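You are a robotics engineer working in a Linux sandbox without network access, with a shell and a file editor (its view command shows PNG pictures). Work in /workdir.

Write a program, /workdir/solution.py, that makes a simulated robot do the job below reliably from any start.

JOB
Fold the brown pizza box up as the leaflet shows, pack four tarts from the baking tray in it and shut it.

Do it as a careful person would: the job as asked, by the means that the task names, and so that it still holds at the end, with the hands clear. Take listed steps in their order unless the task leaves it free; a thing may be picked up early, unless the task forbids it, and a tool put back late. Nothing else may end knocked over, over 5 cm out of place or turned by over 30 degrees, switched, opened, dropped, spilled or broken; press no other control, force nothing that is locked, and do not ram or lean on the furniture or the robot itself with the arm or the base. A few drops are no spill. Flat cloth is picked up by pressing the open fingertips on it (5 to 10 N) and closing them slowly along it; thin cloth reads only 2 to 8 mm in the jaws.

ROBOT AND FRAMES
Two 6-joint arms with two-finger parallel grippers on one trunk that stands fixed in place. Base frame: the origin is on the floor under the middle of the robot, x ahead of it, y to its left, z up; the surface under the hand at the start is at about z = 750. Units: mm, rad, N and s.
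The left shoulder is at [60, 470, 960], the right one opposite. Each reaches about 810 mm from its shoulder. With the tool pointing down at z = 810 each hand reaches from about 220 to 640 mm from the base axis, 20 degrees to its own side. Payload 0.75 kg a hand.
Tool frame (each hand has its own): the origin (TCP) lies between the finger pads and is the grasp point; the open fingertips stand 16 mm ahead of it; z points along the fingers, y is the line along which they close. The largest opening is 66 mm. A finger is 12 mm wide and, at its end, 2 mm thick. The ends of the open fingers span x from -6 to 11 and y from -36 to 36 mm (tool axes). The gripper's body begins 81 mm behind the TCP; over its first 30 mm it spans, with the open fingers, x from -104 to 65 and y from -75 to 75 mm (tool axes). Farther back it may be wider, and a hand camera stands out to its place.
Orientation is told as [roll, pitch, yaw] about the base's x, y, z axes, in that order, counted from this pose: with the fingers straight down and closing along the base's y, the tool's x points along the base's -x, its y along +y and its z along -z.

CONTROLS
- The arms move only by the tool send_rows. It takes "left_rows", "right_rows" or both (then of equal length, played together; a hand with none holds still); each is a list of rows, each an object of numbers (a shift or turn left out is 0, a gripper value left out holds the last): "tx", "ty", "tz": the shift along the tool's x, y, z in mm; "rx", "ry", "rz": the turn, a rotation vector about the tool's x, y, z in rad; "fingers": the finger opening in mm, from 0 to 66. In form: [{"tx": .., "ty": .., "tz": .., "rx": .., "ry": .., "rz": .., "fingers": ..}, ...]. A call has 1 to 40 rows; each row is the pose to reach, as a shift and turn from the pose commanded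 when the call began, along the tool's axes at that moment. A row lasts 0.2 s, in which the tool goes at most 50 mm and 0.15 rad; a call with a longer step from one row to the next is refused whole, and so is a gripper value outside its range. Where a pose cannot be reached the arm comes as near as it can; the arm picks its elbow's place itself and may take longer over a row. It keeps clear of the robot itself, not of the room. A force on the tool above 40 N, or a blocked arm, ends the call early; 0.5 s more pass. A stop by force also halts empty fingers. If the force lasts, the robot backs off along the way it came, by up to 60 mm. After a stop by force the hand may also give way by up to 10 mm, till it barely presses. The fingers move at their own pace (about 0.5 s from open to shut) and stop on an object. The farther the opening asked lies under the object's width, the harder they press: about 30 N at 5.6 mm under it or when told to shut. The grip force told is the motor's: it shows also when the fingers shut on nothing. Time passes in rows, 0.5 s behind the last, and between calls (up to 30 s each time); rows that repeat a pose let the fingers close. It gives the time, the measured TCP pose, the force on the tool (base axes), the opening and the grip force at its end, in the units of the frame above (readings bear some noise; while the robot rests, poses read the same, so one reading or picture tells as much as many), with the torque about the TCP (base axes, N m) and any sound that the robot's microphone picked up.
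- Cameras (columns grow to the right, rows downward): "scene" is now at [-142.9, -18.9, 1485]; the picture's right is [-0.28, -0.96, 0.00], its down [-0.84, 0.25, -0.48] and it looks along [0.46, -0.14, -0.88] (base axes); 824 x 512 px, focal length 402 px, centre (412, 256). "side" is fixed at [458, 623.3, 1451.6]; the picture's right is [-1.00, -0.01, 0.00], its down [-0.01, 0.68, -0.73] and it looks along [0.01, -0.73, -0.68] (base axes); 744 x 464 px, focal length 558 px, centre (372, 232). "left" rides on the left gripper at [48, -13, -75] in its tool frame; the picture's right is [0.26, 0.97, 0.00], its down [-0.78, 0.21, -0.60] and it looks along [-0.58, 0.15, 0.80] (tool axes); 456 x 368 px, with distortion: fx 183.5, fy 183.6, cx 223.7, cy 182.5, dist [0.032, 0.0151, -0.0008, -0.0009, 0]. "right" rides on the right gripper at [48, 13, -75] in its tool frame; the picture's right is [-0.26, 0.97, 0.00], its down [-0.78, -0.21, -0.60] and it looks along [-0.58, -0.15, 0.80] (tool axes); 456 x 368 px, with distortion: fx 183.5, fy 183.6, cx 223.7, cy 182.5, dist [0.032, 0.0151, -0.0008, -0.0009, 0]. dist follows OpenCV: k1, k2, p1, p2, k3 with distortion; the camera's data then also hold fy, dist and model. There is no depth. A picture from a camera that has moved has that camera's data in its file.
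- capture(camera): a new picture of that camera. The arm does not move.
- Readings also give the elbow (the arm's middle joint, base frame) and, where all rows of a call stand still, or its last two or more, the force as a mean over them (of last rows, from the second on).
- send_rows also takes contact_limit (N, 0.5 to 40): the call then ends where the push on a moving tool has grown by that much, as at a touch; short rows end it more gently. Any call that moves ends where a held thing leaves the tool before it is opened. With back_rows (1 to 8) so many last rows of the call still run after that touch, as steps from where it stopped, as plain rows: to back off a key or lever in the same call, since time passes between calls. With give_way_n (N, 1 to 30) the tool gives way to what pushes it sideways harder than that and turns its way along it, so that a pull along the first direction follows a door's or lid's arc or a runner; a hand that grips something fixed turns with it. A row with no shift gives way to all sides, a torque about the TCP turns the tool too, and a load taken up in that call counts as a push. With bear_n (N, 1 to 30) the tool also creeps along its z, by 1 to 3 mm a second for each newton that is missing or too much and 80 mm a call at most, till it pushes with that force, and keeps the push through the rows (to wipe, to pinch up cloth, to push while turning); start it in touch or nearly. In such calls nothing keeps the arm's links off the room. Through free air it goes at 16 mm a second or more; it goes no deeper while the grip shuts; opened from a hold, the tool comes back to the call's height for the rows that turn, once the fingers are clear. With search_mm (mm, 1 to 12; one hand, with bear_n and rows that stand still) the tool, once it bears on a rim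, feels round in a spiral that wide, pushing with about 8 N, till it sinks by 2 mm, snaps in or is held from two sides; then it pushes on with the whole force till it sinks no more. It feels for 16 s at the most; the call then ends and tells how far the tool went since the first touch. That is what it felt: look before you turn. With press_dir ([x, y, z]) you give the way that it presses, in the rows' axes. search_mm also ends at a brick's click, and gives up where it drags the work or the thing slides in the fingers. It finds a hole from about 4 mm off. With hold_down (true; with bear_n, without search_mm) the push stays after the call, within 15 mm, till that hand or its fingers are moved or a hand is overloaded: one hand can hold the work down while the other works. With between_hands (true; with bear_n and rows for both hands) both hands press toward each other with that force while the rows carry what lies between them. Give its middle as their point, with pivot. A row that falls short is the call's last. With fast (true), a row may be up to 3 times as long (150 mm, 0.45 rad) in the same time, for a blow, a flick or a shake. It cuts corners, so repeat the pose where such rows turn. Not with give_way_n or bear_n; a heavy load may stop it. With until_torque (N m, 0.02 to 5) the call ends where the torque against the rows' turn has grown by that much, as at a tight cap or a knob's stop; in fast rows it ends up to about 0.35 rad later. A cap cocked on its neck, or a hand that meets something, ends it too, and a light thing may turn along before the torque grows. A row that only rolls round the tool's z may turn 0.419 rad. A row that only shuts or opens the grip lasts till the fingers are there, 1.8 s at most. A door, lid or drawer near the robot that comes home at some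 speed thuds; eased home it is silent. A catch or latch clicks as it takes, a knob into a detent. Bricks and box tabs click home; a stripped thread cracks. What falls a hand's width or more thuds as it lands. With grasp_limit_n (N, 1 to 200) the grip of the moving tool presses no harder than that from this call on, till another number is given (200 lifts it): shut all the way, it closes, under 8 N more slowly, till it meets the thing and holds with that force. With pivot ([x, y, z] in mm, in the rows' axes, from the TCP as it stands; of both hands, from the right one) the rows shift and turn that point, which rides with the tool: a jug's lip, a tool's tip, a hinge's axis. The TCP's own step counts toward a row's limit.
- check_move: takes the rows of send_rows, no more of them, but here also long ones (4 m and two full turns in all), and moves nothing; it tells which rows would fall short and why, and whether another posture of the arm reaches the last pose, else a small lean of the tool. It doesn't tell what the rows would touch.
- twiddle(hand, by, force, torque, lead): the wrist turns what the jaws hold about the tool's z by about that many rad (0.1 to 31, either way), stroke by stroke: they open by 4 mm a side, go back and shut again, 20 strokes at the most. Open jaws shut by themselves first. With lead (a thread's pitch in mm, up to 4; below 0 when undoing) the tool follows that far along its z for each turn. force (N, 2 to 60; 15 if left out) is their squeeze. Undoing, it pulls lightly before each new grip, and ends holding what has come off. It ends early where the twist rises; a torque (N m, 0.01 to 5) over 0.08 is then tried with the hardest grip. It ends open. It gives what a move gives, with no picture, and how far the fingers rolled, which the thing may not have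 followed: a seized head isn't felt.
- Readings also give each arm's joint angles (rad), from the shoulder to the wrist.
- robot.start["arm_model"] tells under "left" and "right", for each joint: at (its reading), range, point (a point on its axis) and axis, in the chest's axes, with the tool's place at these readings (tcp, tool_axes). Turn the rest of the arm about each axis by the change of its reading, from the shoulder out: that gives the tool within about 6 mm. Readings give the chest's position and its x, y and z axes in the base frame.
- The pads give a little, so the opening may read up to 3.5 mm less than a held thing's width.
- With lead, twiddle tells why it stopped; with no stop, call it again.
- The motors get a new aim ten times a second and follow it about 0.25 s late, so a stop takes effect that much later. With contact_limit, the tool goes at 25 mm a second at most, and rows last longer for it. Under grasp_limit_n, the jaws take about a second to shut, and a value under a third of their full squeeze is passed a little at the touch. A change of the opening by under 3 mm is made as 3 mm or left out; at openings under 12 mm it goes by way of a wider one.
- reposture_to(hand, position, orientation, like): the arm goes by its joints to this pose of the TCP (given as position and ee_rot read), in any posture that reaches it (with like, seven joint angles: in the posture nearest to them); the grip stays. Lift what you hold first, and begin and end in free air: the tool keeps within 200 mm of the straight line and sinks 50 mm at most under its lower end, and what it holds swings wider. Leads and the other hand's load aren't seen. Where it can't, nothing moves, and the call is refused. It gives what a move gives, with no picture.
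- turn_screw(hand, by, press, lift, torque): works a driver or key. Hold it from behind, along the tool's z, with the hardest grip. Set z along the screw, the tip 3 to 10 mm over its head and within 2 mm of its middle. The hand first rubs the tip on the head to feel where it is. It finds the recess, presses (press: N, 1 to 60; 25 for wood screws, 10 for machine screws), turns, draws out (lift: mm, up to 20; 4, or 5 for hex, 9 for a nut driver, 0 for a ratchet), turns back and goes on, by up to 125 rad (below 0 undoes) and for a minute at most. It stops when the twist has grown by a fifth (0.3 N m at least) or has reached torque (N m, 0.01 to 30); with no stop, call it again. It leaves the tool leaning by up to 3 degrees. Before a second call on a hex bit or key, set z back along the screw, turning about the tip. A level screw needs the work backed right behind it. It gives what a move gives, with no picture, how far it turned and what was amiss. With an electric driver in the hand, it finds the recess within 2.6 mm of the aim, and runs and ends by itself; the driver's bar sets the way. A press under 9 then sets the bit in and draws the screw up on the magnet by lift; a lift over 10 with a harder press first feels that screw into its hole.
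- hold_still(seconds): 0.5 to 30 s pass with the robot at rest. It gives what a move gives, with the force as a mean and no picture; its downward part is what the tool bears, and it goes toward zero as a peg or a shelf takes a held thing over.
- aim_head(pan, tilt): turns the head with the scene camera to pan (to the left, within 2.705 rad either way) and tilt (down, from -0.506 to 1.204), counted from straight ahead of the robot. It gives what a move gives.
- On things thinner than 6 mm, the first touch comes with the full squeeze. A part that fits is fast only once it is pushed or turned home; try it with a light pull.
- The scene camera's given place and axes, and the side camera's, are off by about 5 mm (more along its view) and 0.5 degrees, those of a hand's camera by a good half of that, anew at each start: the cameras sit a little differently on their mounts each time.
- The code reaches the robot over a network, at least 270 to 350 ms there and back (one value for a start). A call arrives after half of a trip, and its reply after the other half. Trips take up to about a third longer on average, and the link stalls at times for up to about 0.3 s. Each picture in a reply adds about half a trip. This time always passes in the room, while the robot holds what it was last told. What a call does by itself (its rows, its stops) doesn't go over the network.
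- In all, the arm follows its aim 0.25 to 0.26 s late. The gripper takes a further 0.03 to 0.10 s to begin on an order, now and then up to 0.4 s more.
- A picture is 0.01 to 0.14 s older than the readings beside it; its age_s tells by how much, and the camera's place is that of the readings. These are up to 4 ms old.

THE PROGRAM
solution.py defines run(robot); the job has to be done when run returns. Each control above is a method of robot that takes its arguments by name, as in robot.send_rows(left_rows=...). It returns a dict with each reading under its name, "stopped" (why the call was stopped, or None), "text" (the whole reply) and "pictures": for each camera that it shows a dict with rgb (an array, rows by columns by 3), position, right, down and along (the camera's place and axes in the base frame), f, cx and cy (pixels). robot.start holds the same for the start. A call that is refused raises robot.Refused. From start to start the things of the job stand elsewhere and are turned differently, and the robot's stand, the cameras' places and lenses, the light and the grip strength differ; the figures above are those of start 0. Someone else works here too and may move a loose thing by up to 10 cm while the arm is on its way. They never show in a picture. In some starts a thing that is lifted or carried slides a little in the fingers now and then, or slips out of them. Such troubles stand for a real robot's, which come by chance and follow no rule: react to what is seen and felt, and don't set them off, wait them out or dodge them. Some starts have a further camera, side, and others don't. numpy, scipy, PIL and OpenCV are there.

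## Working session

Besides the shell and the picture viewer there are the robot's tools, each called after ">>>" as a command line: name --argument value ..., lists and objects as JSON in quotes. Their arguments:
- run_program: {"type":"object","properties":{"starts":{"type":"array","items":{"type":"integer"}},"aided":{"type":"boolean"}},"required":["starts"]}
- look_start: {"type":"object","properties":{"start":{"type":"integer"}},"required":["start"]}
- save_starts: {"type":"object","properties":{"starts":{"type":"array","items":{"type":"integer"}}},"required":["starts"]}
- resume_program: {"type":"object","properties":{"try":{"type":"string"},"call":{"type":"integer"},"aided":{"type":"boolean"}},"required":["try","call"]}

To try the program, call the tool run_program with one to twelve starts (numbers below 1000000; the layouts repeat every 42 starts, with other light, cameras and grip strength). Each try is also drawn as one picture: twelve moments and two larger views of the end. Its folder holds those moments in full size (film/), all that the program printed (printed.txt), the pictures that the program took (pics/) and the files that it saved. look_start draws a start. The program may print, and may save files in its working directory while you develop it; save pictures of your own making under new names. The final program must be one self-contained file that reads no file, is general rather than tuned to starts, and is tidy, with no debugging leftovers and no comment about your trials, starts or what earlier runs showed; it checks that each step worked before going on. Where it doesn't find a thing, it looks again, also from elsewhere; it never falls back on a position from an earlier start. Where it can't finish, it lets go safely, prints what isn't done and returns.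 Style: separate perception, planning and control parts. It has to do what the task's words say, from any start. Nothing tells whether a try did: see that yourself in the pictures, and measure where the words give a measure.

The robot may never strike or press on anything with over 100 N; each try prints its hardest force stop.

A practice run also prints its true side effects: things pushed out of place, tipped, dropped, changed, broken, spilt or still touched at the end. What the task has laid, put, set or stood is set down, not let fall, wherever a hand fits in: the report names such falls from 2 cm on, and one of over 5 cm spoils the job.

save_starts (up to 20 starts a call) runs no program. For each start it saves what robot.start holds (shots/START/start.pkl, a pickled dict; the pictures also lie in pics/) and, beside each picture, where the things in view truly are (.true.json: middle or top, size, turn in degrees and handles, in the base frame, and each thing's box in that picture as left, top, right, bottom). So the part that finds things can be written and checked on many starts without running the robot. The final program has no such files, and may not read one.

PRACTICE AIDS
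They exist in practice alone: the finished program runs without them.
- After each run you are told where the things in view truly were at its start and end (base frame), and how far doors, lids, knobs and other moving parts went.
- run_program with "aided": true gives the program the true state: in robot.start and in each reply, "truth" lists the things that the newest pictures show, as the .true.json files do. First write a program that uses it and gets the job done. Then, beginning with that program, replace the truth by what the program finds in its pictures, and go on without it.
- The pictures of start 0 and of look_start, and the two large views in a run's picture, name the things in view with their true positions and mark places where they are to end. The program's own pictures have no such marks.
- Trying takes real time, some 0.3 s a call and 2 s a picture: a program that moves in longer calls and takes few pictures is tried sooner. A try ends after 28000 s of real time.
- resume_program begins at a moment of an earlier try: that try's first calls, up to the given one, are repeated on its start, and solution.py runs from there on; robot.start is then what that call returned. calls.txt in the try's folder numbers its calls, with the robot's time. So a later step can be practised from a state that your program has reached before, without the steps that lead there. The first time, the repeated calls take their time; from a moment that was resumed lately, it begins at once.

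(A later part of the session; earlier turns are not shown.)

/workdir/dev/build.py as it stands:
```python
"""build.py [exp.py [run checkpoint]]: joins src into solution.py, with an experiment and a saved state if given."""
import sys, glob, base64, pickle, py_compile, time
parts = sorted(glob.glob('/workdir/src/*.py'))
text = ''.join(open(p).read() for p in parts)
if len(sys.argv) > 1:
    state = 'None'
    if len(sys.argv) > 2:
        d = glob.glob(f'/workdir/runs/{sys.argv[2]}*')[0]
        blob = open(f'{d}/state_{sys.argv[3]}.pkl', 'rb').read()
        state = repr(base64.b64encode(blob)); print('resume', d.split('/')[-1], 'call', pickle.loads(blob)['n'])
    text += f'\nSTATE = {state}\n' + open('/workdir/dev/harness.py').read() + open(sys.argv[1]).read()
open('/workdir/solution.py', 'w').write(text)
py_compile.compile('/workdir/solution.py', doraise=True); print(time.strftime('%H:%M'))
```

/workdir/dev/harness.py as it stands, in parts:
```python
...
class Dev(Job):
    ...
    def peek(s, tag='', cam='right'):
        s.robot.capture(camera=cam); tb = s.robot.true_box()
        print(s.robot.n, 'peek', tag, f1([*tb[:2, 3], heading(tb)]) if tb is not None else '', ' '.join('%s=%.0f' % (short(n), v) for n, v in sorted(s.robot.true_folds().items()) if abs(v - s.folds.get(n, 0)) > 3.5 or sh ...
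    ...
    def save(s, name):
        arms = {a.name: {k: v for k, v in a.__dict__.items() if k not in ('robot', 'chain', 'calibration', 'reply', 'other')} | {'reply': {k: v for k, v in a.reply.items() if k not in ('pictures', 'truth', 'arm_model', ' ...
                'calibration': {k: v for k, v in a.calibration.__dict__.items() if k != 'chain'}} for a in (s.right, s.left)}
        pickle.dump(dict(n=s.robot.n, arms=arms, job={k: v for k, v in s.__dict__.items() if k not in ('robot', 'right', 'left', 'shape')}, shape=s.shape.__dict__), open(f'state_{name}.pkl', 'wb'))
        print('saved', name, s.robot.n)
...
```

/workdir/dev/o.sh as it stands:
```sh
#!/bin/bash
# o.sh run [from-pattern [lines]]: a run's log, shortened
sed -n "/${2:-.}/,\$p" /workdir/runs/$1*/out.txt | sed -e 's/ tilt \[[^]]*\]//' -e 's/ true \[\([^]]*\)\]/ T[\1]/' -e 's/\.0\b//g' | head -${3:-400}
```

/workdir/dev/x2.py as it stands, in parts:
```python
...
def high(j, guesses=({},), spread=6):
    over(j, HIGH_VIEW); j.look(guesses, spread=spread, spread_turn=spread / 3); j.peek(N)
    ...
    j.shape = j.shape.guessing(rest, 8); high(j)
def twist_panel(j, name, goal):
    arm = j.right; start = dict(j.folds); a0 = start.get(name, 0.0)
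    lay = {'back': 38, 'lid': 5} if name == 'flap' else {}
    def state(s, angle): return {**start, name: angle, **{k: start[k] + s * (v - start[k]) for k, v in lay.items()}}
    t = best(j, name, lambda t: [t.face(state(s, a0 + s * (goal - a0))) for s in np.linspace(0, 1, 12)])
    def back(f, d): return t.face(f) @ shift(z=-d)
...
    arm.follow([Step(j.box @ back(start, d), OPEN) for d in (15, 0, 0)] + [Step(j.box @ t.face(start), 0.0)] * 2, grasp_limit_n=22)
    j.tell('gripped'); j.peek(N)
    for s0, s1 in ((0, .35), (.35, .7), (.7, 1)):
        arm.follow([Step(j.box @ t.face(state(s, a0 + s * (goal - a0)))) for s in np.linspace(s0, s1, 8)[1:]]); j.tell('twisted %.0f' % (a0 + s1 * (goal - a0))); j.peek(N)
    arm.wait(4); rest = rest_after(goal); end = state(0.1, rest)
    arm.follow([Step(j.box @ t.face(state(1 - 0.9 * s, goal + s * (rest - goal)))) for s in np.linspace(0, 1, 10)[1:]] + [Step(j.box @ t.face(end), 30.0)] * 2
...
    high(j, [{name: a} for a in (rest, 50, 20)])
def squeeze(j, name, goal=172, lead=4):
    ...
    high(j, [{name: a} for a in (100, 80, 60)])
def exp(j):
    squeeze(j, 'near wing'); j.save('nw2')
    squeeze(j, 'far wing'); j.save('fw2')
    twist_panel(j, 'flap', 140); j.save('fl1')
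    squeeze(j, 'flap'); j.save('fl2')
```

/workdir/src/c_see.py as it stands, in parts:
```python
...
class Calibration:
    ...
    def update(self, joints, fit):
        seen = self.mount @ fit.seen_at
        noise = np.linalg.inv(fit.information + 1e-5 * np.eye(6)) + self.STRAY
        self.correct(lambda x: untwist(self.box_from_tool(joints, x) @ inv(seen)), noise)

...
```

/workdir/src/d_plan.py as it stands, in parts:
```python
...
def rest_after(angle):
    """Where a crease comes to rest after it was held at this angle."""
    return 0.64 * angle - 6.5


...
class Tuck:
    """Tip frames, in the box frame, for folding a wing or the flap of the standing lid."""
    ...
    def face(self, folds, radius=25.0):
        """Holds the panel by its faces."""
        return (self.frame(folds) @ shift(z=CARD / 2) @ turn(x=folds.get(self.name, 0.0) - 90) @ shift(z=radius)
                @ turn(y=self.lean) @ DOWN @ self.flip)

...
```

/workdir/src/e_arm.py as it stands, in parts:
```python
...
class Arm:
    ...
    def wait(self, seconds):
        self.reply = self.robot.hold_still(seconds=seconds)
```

>>> resume_program --try "043_start0" --call 498 --aided true

```text
start 0: the program ran to its end; ended at 1155 s after 68 calls; force stops 0; side effects: tart box right side is still touched; picture: runs/044_start0/film.png
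truly, at the start (base frame, mm): brown pizza box middle [438.0, -149.0, 751.0], turned 156.0 degrees; tart middle [501.0, 224.0, 764.0], turned 87.0 degrees; brown pizza box inside top [438.0, -150.0, 753.0], turned 156.0 degrees; tart middle [564.0, 124.0, 764.0], turned 37.0 degrees; tart middle [583.0, 206.0, 764.0], turned 137.0 degrees; tart middle [482.0, 143.0, 764.0], turned -13.0 degrees; baking tray middle [532.0, 174.0, 754.0], turned -13.0 degrees; brown pizza box right front ear middle [385.0, 3.0, 751.0], turned to -0.0 degrees (shut 90.0, open 0.0); brown pizza box right side middle [337.0, -104.0, 751.0], turned to 0.0 degrees (shut 90.0, open 0.0); red towel middle [416.0, 440.0, 771.0], its own corners [[446.0, 491.0, 751.0], [460.0, 377.0, 751.0], [414.0, 402.0, 787.0], [389.0, 546.0, 751.0]], 27% lying open; brown pizza box right back ear middle [291.0, -209.0, 751.0], turned to 0.0 degrees (shut 90.0, open 0.0); brown pizza box inner wall middle [508.0, 7.0, 751.0], turned to 0.0 degrees (shut 90.0, open 0.0); brown pizza box wall top middle [497.0, -18.0, 751.0], turned to -0.0 degrees (shut 90.0, open 0.0); brown pizza box front wall middle [486.0, -43.0, 751.0], turned to -0.0 degrees (shut 90.0, open 0.0); brown pizza box back wall middle [391.0, -255.0, 751.0], turned to -0.0 degrees (shut 90.0, open 0.0); brown pizza box right lid wing middle [253.0, -317.0, 751.0], turned to 0.0 degrees (shut 90.0, open 0.0)
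truly, at the end (base frame, mm): brown pizza box middle [380.0, -206.0, 751.0], turned 179.0 degrees; tart middle [501.0, 224.0, 764.0], turned 87.0 degrees; brown pizza box inside top [380.0, -208.0, 753.0], turned 179.0 degrees; tart middle [564.0, 124.0, 764.0], turned 37.0 degrees; tart middle [583.0, 206.0, 764.0], turned 137.0 degrees; tart middle [482.0, 143.0, 764.0], turned -13.0 degrees; brown pizza box right side middle [294.0, -205.0, 776.0], turned to 89.6 degrees (shut 90.0, open 0.0); brown pizza box inner wall middle [382.0, -121.0, 777.0], turned to 102.9 degrees (shut 90.0, open 0.0); brown pizza box wall top middle [382.0, -118.0, 800.0], turned to 76.0 degrees (shut 90.0, open 0.0); brown pizza box front wall middle [382.0, -114.0, 776.0], turned to 89.6 degrees (shut 90.0, open 0.0); brown pizza box lid flap middle [377.0, -389.0, 937.0], turned to 103.9 degrees (shut 90.0, open 0.0); brown pizza box right back ear middle [319.0, -296.0, 776.0], turned to 84.1 degrees (shut 90.0, open 0.0); brown pizza box left side middle [468.0, -207.0, 776.0], turned to 88.5 degrees (shut 90.0, open 0.0); brown pizza box back wall middle [379.0, -319.0, 764.0], turned to 29.9 degrees (shut 90.0, open 0.0); brown pizza box lid middle [378.0, -374.0, 855.0], turned to 36.3 degrees (shut 90.0, open 0.0); brown pizza box left back ear middle [439.0, -297.0, 776.0], turned to 85.1 degrees (shut 90.0, open 0.0)
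truly, parts that move: brown pizza box right front ear turns from 90 (shut) to 0 (open) degrees: -0 at the start, -0 to -0 on the way, -0 at the end; brown pizza box right side turns from 90 (shut) to 0 (open) degrees: 0 at the start, 0 to 91.6 on the way, 89.6 at the end; brown pizza box right back ear turns from 90 (shut) to 0 (open) degrees: 0 at the start, 0 to 88.1 on the way, 84.1 at the end; brown pizza box inner wall turns from 90 (shut) to 0 (open) degrees: 0 at the start, 0 to 102.9 on the way, 102.9 at the end; brown pizza box wall top turns from 90 (shut) to 0 (open) degrees: -0 at the start, -0 to 76.3 on the way, 76 at the end; brown pizza box front wall turns from 90 (shut) to 0 (open) degrees: -0 at the start, -0 to 89.6 on the way, 89.6 at the end; brown pizza box back wall turns from 90 (shut) to 0 (open) degrees: -0 at the start, -0 to 46.6 on the way, 29.9 at the end; brown pizza box right lid wing turns from 90 (shut) to 0 (open) degrees: 0 at the start, 0 to 134.9 on the way, 78.2 at the end
```

```bash
cd /workdir && dev/o.sh 044 | cut -c1-200
```

```text
501 look 259/25 box [387.4 -213.8 750 -1.2] T[379 -207 -1] 
503 astride t1028 tip [-72.3 -128.2 176.2] err [-0.5 0.4 -1] rot [0.2 -0.1 -0.1] F [-0.7 -0.1 0.8] w 54 g 0.1
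504 peek back lid flap fw nw [379 -206 -1] back=46 fw=70 flap=-1 lid=38 nw=80
505 squeezed t1031 tip [-60.1 -140.2 173.2] err [-4.7 -1.1 -2.7] rot [-0.2 0.6 -0.1] F [-4.3 -0.9 -1.2] w 5.1 g 0
506 peek back lid flap fw nw [396 -195 4] back=44 flap=-1 lid=37 nw=90
508 peek back lid flap fw nw [396 -195 4] back=44 flap=-1 lid=37 nw=90
512 look 116/26 box [397.9 -208.9 750.2 0.7] T[390 -201 1] nw=84(78)
513 peek back lid flap fw nw [389 -201 1] back=44 flap=-1 lid=37 nw=78
saved nw2 513
516 look 147/3 box [397.7 -206.9 751.1 0.5] T[389 -201 1] 
518 astride t1058 tip [73.5 -135.8 176.5] err [-0.4 -0.1 0.5] rot [0.2 0.2 -0] F [0.7 -0.1 1.3] w 57 g 0.7
519 peek back lid flap fw nw [389 -201 1] back=44 fw=71 flap=-1 lid=37
520 squeezed t1062 tip [54.8 -146 174.4] err [-0.6 -0.7 -0] rot [-0.1 0.3 0.1] F [-3.6 -0.3 -0.5] w 4.2 g 0.1
521 peek back lid flap fw nw [380 -207 -2] ffe=90 fw=70 flap=-1 lid=40
523 peek back lid flap fw nw [380 -207 -1] ffe=90 fw=70 flap=-1 lid=40 nw=78
527 look 124/11 box [389 -210.8 750.2 -1.6] T[380 -206 -1] nw=83(78) fw=68(?)
528 peek back lid flap fw nw [380 -206 -1] back=47 flap=-1 lid=39 nw=78
saved fw2 528
530 look 175/29 box [387.9 -212.1 749.8 -1.4] T[380 -206 -1] nw=83(78)
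532 gripped t1088 tip [0.3 -143.4 231.8] err [0.3 0.6 -2] rot [-0.1 0.1 0] F [0.7 -0.2 1.3] w 2.1 g 19.2
533 peek back lid flap fw nw [380 -206 -1] back=46 fw=70 flap=-1 lid=39 nw=78
534 twisted 49 t1091 tip [-1.1 -170.8 218.1] err [-1.1 2.7 -0.8] rot [0.8 0.2 -0.3] F [-2.9 -0.1 -0.1] w 2.4 g 19.3
535 peek back lid flap fw nw [380 -207 -1] back=37 fw=70 flap=42 lid=37 nw=78
536 twisted 98 t1094 tip [-0.2 -202.4 185.1] err [-0.2 1.1 -0.9] rot [0.7 0 -0.1] F [1 1.7 1] w 2.1 g 18.7
537 peek back lid flap fw nw [380 -207 -1] fw=70 flap=91 lid=35 nw=78
538 twisted 140 t1096 tip [0.1 -230.8 145.7] err [0.1 -0.3 -1.6] rot [0.5 0 -0.4] F [-1.6 -0.8 2] w 2.1 g 18.3
539 peek back lid flap fw nw [380 -207 -1] back=17 fw=70 flap=133 lid=32 nw=78
544 look 83/45 box [387.4 -249.1 750.4 -1.8] T[380 -207 -1] back=49(34) flap=83(78)
545 peek back lid flap fw nw [380 -207 -1] back=34 fw=70 flap=78 lid=37
saved fl1 545
548 look 185/12 box [389 -211.4 751.4 -1.7] T[380 -207 -1] flap=76(78)
550 astride t1127 tip [0.2 -169 187.2] err [0.2 1.6 1.9] rot [0.1 -0.3 -0.1] F [1.6 -0.8 0.5] w 56.1 g 0
551 peek back lid flap fw nw [380 -207 -1] back=34 fw=70 flap=78 lid=37 nw=78
   STOP stopped in row 6 (right hand): the held thing left the tool; the commanded pose is now the [1.3, 0, 1]
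   resync None [1.2, -0.5, 1] [-3.5 -2.4 -8.2]
   STOP stopped in row 1 (right hand): the held thing left the tool; the commanded pose is now the [0.9, -1.3, 0.7]
   resync None [-2.5, -1.9, -0.1] [-3.  -2.8 -7.1]
558 squeezed t1137 tip [1.5 -178.4 165.5] err [1.5 -1.6 2.4] rot [0.1 -0.4 -0.1] F [-1.2 -0.6 -0.8] w 4.5 g 11.7
559 peek back lid flap fw nw [380 -206 -1] ffe=90 fw=70 flap=172 lid=53 nw=78
561 peek back lid flap fw nw [381 -206 -1] ffe=90 fw=70 flap=172 lid=52 nw=78
565 look 165/4 box [389.9 -213.9 750.5 -1.4] T[380 -206 -1] flap=78(104)
566 peek back lid flap fw nw [380 -206 -1] back=30 flap=104 lid=36
saved fl2 566
saved end 566
real 158 s
```

```bash
cd /workdir && python3 - <<'EOF'
s=open('dev/x2.py').read()
a=s.index('def exp'); 
s=s[:a]+'''def exp(j):
    Tuck.PLACES.update({'far wing': (-281, 57), 'near wing': (-283, -62)})
    Tuck.face.__defaults__ = (27.0,)
    twist_panel(j, 'far wing', 154, 4); j.save('fw2')
    twist_panel(j, 'near wing', 154, 30); j.save('nw2')
'''
s=s.replace("def twist_panel(j, name, goal):","def twist_panel(j, name, goal, wait=4):").replace("arm.wait(4); rest = rest_after(goal)","arm.wait(wait); j.peek(N); rest = rest_after(goal)").replace("((0, .35), (.35, .7), (.7, 1))","((0, .8), (.8, .9), (.9, 1))").replace("np.linspace(s0, s1, 8)[1:]","np.linspace(s0, s1, 2 + int(14 * (s1 - s0)))[1:]")
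s=s.replace("high(j, [{name: a} for a in (rest, 50, 20)])","j.peek(N); high(j, [{name: a} for a in (rest, 50, 20)])")
open('dev/x2.py','w').write(s)
EOF
python3 dev/build.py dev/x2.py 043 nw1 && python3 dev/dry.py 0
```

```text
resume 043_start0 call 498
21:51
sim time 89.20000000000019
```

```bash
cd /workdir && ls && wc -l src/* dev/*.py && cat dev/x2.py
```

```text
__pycache__
dev
pics
runs
shots
solution.py
src
start0
v
   138 src/a_geom.py
    89 src/b_box.py
   313 src/c_see.py
   232 src/d_plan.py
   214 src/e_arm.py
   281 src/f_job.py
     1 dev/armmodel.py
    13 dev/build.py
    47 dev/dry.py
    21 dev/e1.py
    15 dev/e2.py
    11 dev/e3.py
    21 dev/e4.py
    16 dev/e5.py
    18 dev/e6.py
    14 dev/e7.py
    12 dev/e8.py
    21 dev/e9.py
    92 dev/harness.py
    27 dev/kin.py
   149 dev/lib.py
     3 dev/model0.py
    18 dev/mont.py
     5 dev/mv.py
    41 dev/off.py
     9 dev/pk.py
    12 dev/summ.py
    11 dev/t.py
    16 dev/t1.py
    10 dev/t10.py
    13 dev/t11.py
    13 dev/t12.py
    10 dev/t13.py
     6 dev/t14.py
    13 dev/t15.py
    14 dev/t16.py
    13 dev/t2.py
    36 dev/t3.py
    13 dev/t4.py
     6 dev/t5.py
    24 dev/t6.py
    39 dev/t7.py
    27 dev/t8.py
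    10 dev/t9.py
    35 dev/util.py
   161 dev/vis.py
    14 dev/x1.py
    82 dev/x2.py
  2399 total
HIGH_VIEW = shift(10, -115, 280) @ turn(z=-90) @ DOWN
N = 'back lid flap fw nw'
def over(j, place, fingers=OPEN, height=280):
    arm = j.right; goal = j.box @ place; now = arm.tip(arm.aim); top = TABLE + height
    if not arm.in_step: arm.settle()
    def raised(f):
        f = shift(z=max(top - f[2, 3], 0)) @ f; upright = shift(*f[:3, 3]) @ turn(z=heading(f @ DOWN)) @ DOWN
        return next((g for g in (blend(f, upright, s) for s in (0, .3, .6, 1)) if arm.room([g]) > 0.1), upright)
    for f in (raised(now), raised(goal), goal):
        if np.abs(untwist(inv(arm.tip(arm.aim)) @ f)).max() > 3: arm.travel(f, fingers)
def high(j, guesses=({},), spread=6):
    over(j, HIGH_VIEW); j.look(guesses, spread=spread, spread_turn=spread / 3); j.peek(N)
def best(j, name, frames):
    return max((Tuck(name, f) for f in (0, 1)), key=lambda t: min(j.right.room([j.box @ x for x in frames(t)]), 0.6))
def tip_back(j):
    arm = j.right
    j.hover(shift(z=60) @ FRONT_GRIP)
    arm.follow([Step(j.box @ shift(z=r) @ FRONT_GRIP, 40.0) for r in (40, 15, 0, 0)] + [Step(j.box @ FRONT_GRIP, 0.0)] * 2, grasp_limit_n=18)
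    j.tell('gripped')
    def arc(angles): return [Step(j.box @ tipped(a) @ FRONT_GRIP, None, downward(min(5, a / 5))) for a in angles]
    arm.follow(arc(np.linspace(0, 96, 19))); j.tell('tipped'); j.peek(N + ' front top inner'); j.peek(N, 'scene')
    arm.wait(4)
    arm.follow(arc(np.linspace(96, 0, 19)) + arc([0]) + [Step(j.box @ FRONT_GRIP, 40.0)] * 2 + [Step(j.box @ shift(z=r) @ FRONT_GRIP, OPEN) for r in (25, 60)])
    j.shape = j.shape.guessing({'lid': -4}, 3)
    high(j, [{'back': a} for a in (25, 35, 45)], 12)
def hold(j):
    arm = j.left; right_box, shape = j.box, j.shape
    arm.travel(j.box @ shift(0, 40, 70) @ SIDE_GRIP @ shift(z=-40), OPEN); j.look(arm=arm, spread=12)
    arm.travel(j.box @ SIDE_GRIP @ shift(z=-60), OPEN); j.look(arm=arm, spread=0)
    arm.follow([Step(j.box @ SIDE_GRIP @ shift(z=-d), 36.0) for d in (45, 30, 30)]); arm.true_up()
    arm.follow([Step(j.box @ SIDE_GRIP @ shift(z=-d), 36.0) for d in (15, 5, 0, 0)] + [Step(j.box @ SIDE_GRIP, 0.0)] * 2, grasp_limit_n=200)
    j.tell('held', arm=arm); j.peek(N + ' ns', 'left')
    j.box, j.shape = right_box, shape
    high(j)
def stand(j):
    arm = j.right; start = dict(j.folds)
    def path(a, b, n): return [{k: a[k] + s * (b[k] - a[k]) for k in ('back', 'lid')} for s in np.linspace(0, 1, n)]
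    bent, rest = {'back': 52, 'lid': 74}, {'back': 46, 'lid': 40}
    t = best(j, 'flap', lambda t: [t.face(f, -18) for f in path(start, bent, 12)])
    over(j, t.face(start, 85)); j.look(spread=0); start = dict(j.folds)
    arm.follow([Step(j.box @ t.face(start, r), OPEN) for r in (60, 30, 0, -18, -18)] + [Step(j.box @ t.face(start, -18), 0.0)] * 2, grasp_limit_n=15)
    j.tell('gripped'); j.peek(N)
    arm.follow([Step(j.box @ t.face(f, -18)) for f in path(start, bent, 16)]); j.tell('bent'); j.peek(N); arm.wait(4)
    arm.follow([Step(j.box @ t.face(f, -18)) for f in path(bent, rest, 8)] + [Step(j.box @ t.face(rest, -18), OPEN)] * 2
               + [Step(j.box @ t.face(rest, r)) for r in (10, 40, 70)])
    j.shape = j.shape.guessing(rest, 8); high(j)
def twist_panel(j, name, goal, wait=4):
    arm = j.right; start = dict(j.folds); a0 = start.get(name, 0.0)
    lay = {'back': 38, 'lid': 5} if name == 'flap' else {}
    def state(s, angle): return {**start, name: angle, **{k: start[k] + s * (v - start[k]) for k, v in lay.items()}}
    t = best(j, name, lambda t: [t.face(state(s, a0 + s * (goal - a0))) for s in np.linspace(0, 1, 12)])
    def back(f, d): return t.face(f) @ shift(z=-d)
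    over(j, back(start, 50)); j.look(spread=0); start = dict(j.folds)
    arm.follow([Step(j.box @ back(start, d), OPEN) for d in (40, 30, 30)]); arm.true_up()
    arm.follow([Step(j.box @ back(start, d), OPEN) for d in (15, 0, 0)] + [Step(j.box @ t.face(start), 0.0)] * 2, grasp_limit_n=22)
    j.tell('gripped'); j.peek(N)
    for s0, s1 in ((0, .8), (.8, .9), (.9, 1)):
        arm.follow([Step(j.box @ t.face(state(s, a0 + s * (goal - a0)))) for s in np.linspace(s0, s1, 2 + int(14 * (s1 - s0)))[1:]]); j.tell('twisted %.0f' % (a0 + s1 * (goal - a0))); j.peek(N)
    arm.wait(wait); j.peek(N); rest = rest_after(goal); end = state(0.1, rest)
    arm.follow([Step(j.box @ t.face(state(1 - 0.9 * s, goal + s * (rest - goal)))) for s in np.linspace(0, 1, 10)[1:]] + [Step(j.box @ t.face(end), 30.0)] * 2
               + [Step(j.box @ back(end, d), 30.0 if d < 30 else OPEN) for d in (12, 25, 45)])
    j.peek(N); high(j, [{name: a} for a in (rest, 50, 20)])
def squeeze(j, name, goal=172, lead=4):
    arm = j.right; start = dict(j.folds)
    def path(t, n=7):
        return [t.astride({**start, name: start[name] + s * (goal - start[name])}, *[np.interp(s, (0, .4), (33, 27))] * 2) for s in np.linspace(0, 1, n)]
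    t = best(j, name, lambda t: [p[0] for p in path(t)])
    over(j, path(t)[0][0] @ shift(z=-55)); j.look(spread=0); start = dict(j.folds); P = path(t)
    arm.follow([Step(j.box @ P[0][0] @ shift(z=-d), OPEN) for d in (45, 35, 35)]); arm.true_up()
    arm.follow([Step(j.box @ P[0][0] @ shift(z=-d), OPEN) for d in (20, 8, 0)] + [Step(j.box @ P[0][0], P[0][1] + 2)] * 2, grasp_limit_n=200); j.tell('astride'); j.peek(N)
    inward = -lead * (j.box @ t.frame(start))[:3, 1]
    ws = [w for _, w in P]
    arm.follow([Step(shift(*inward * min(1, (i + 1) / 2)) @ j.box @ tip, max(w - 2, 0)) for i, ((tip, _), w) in enumerate(zip(P[1:] + P[-1:], [(a + b) / 2 for a, b in zip(ws, ws[1:] + ws[-1:])]))]); j.tell('squeezed'); j.peek(N)
    arm.wait(5); j.peek(N)
    Q = [t.astride({**start, name: a}) for a in np.linspace(goal, 100, 8)[1:]]
    arm.follow([Step(j.box @ tip, w + 4) for tip, w in Q] + [Step(j.box @ Q[-1][0] @ shift(z=-d), OPEN) for d in (0, 15, 35, 50)])
    high(j, [{name: a} for a in (100, 80, 60)])
def exp(j):
    Tuck.PLACES.update({'far wing': (-281, 57), 'near wing': (-283, -62)})
    Tuck.face.__defaults__ = (27.0,)
    twist_panel(j, 'far wing', 154, 4); j.save('fw2')
    twist_panel(j, 'near wing', 154, 30); j.save('nw2')
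```

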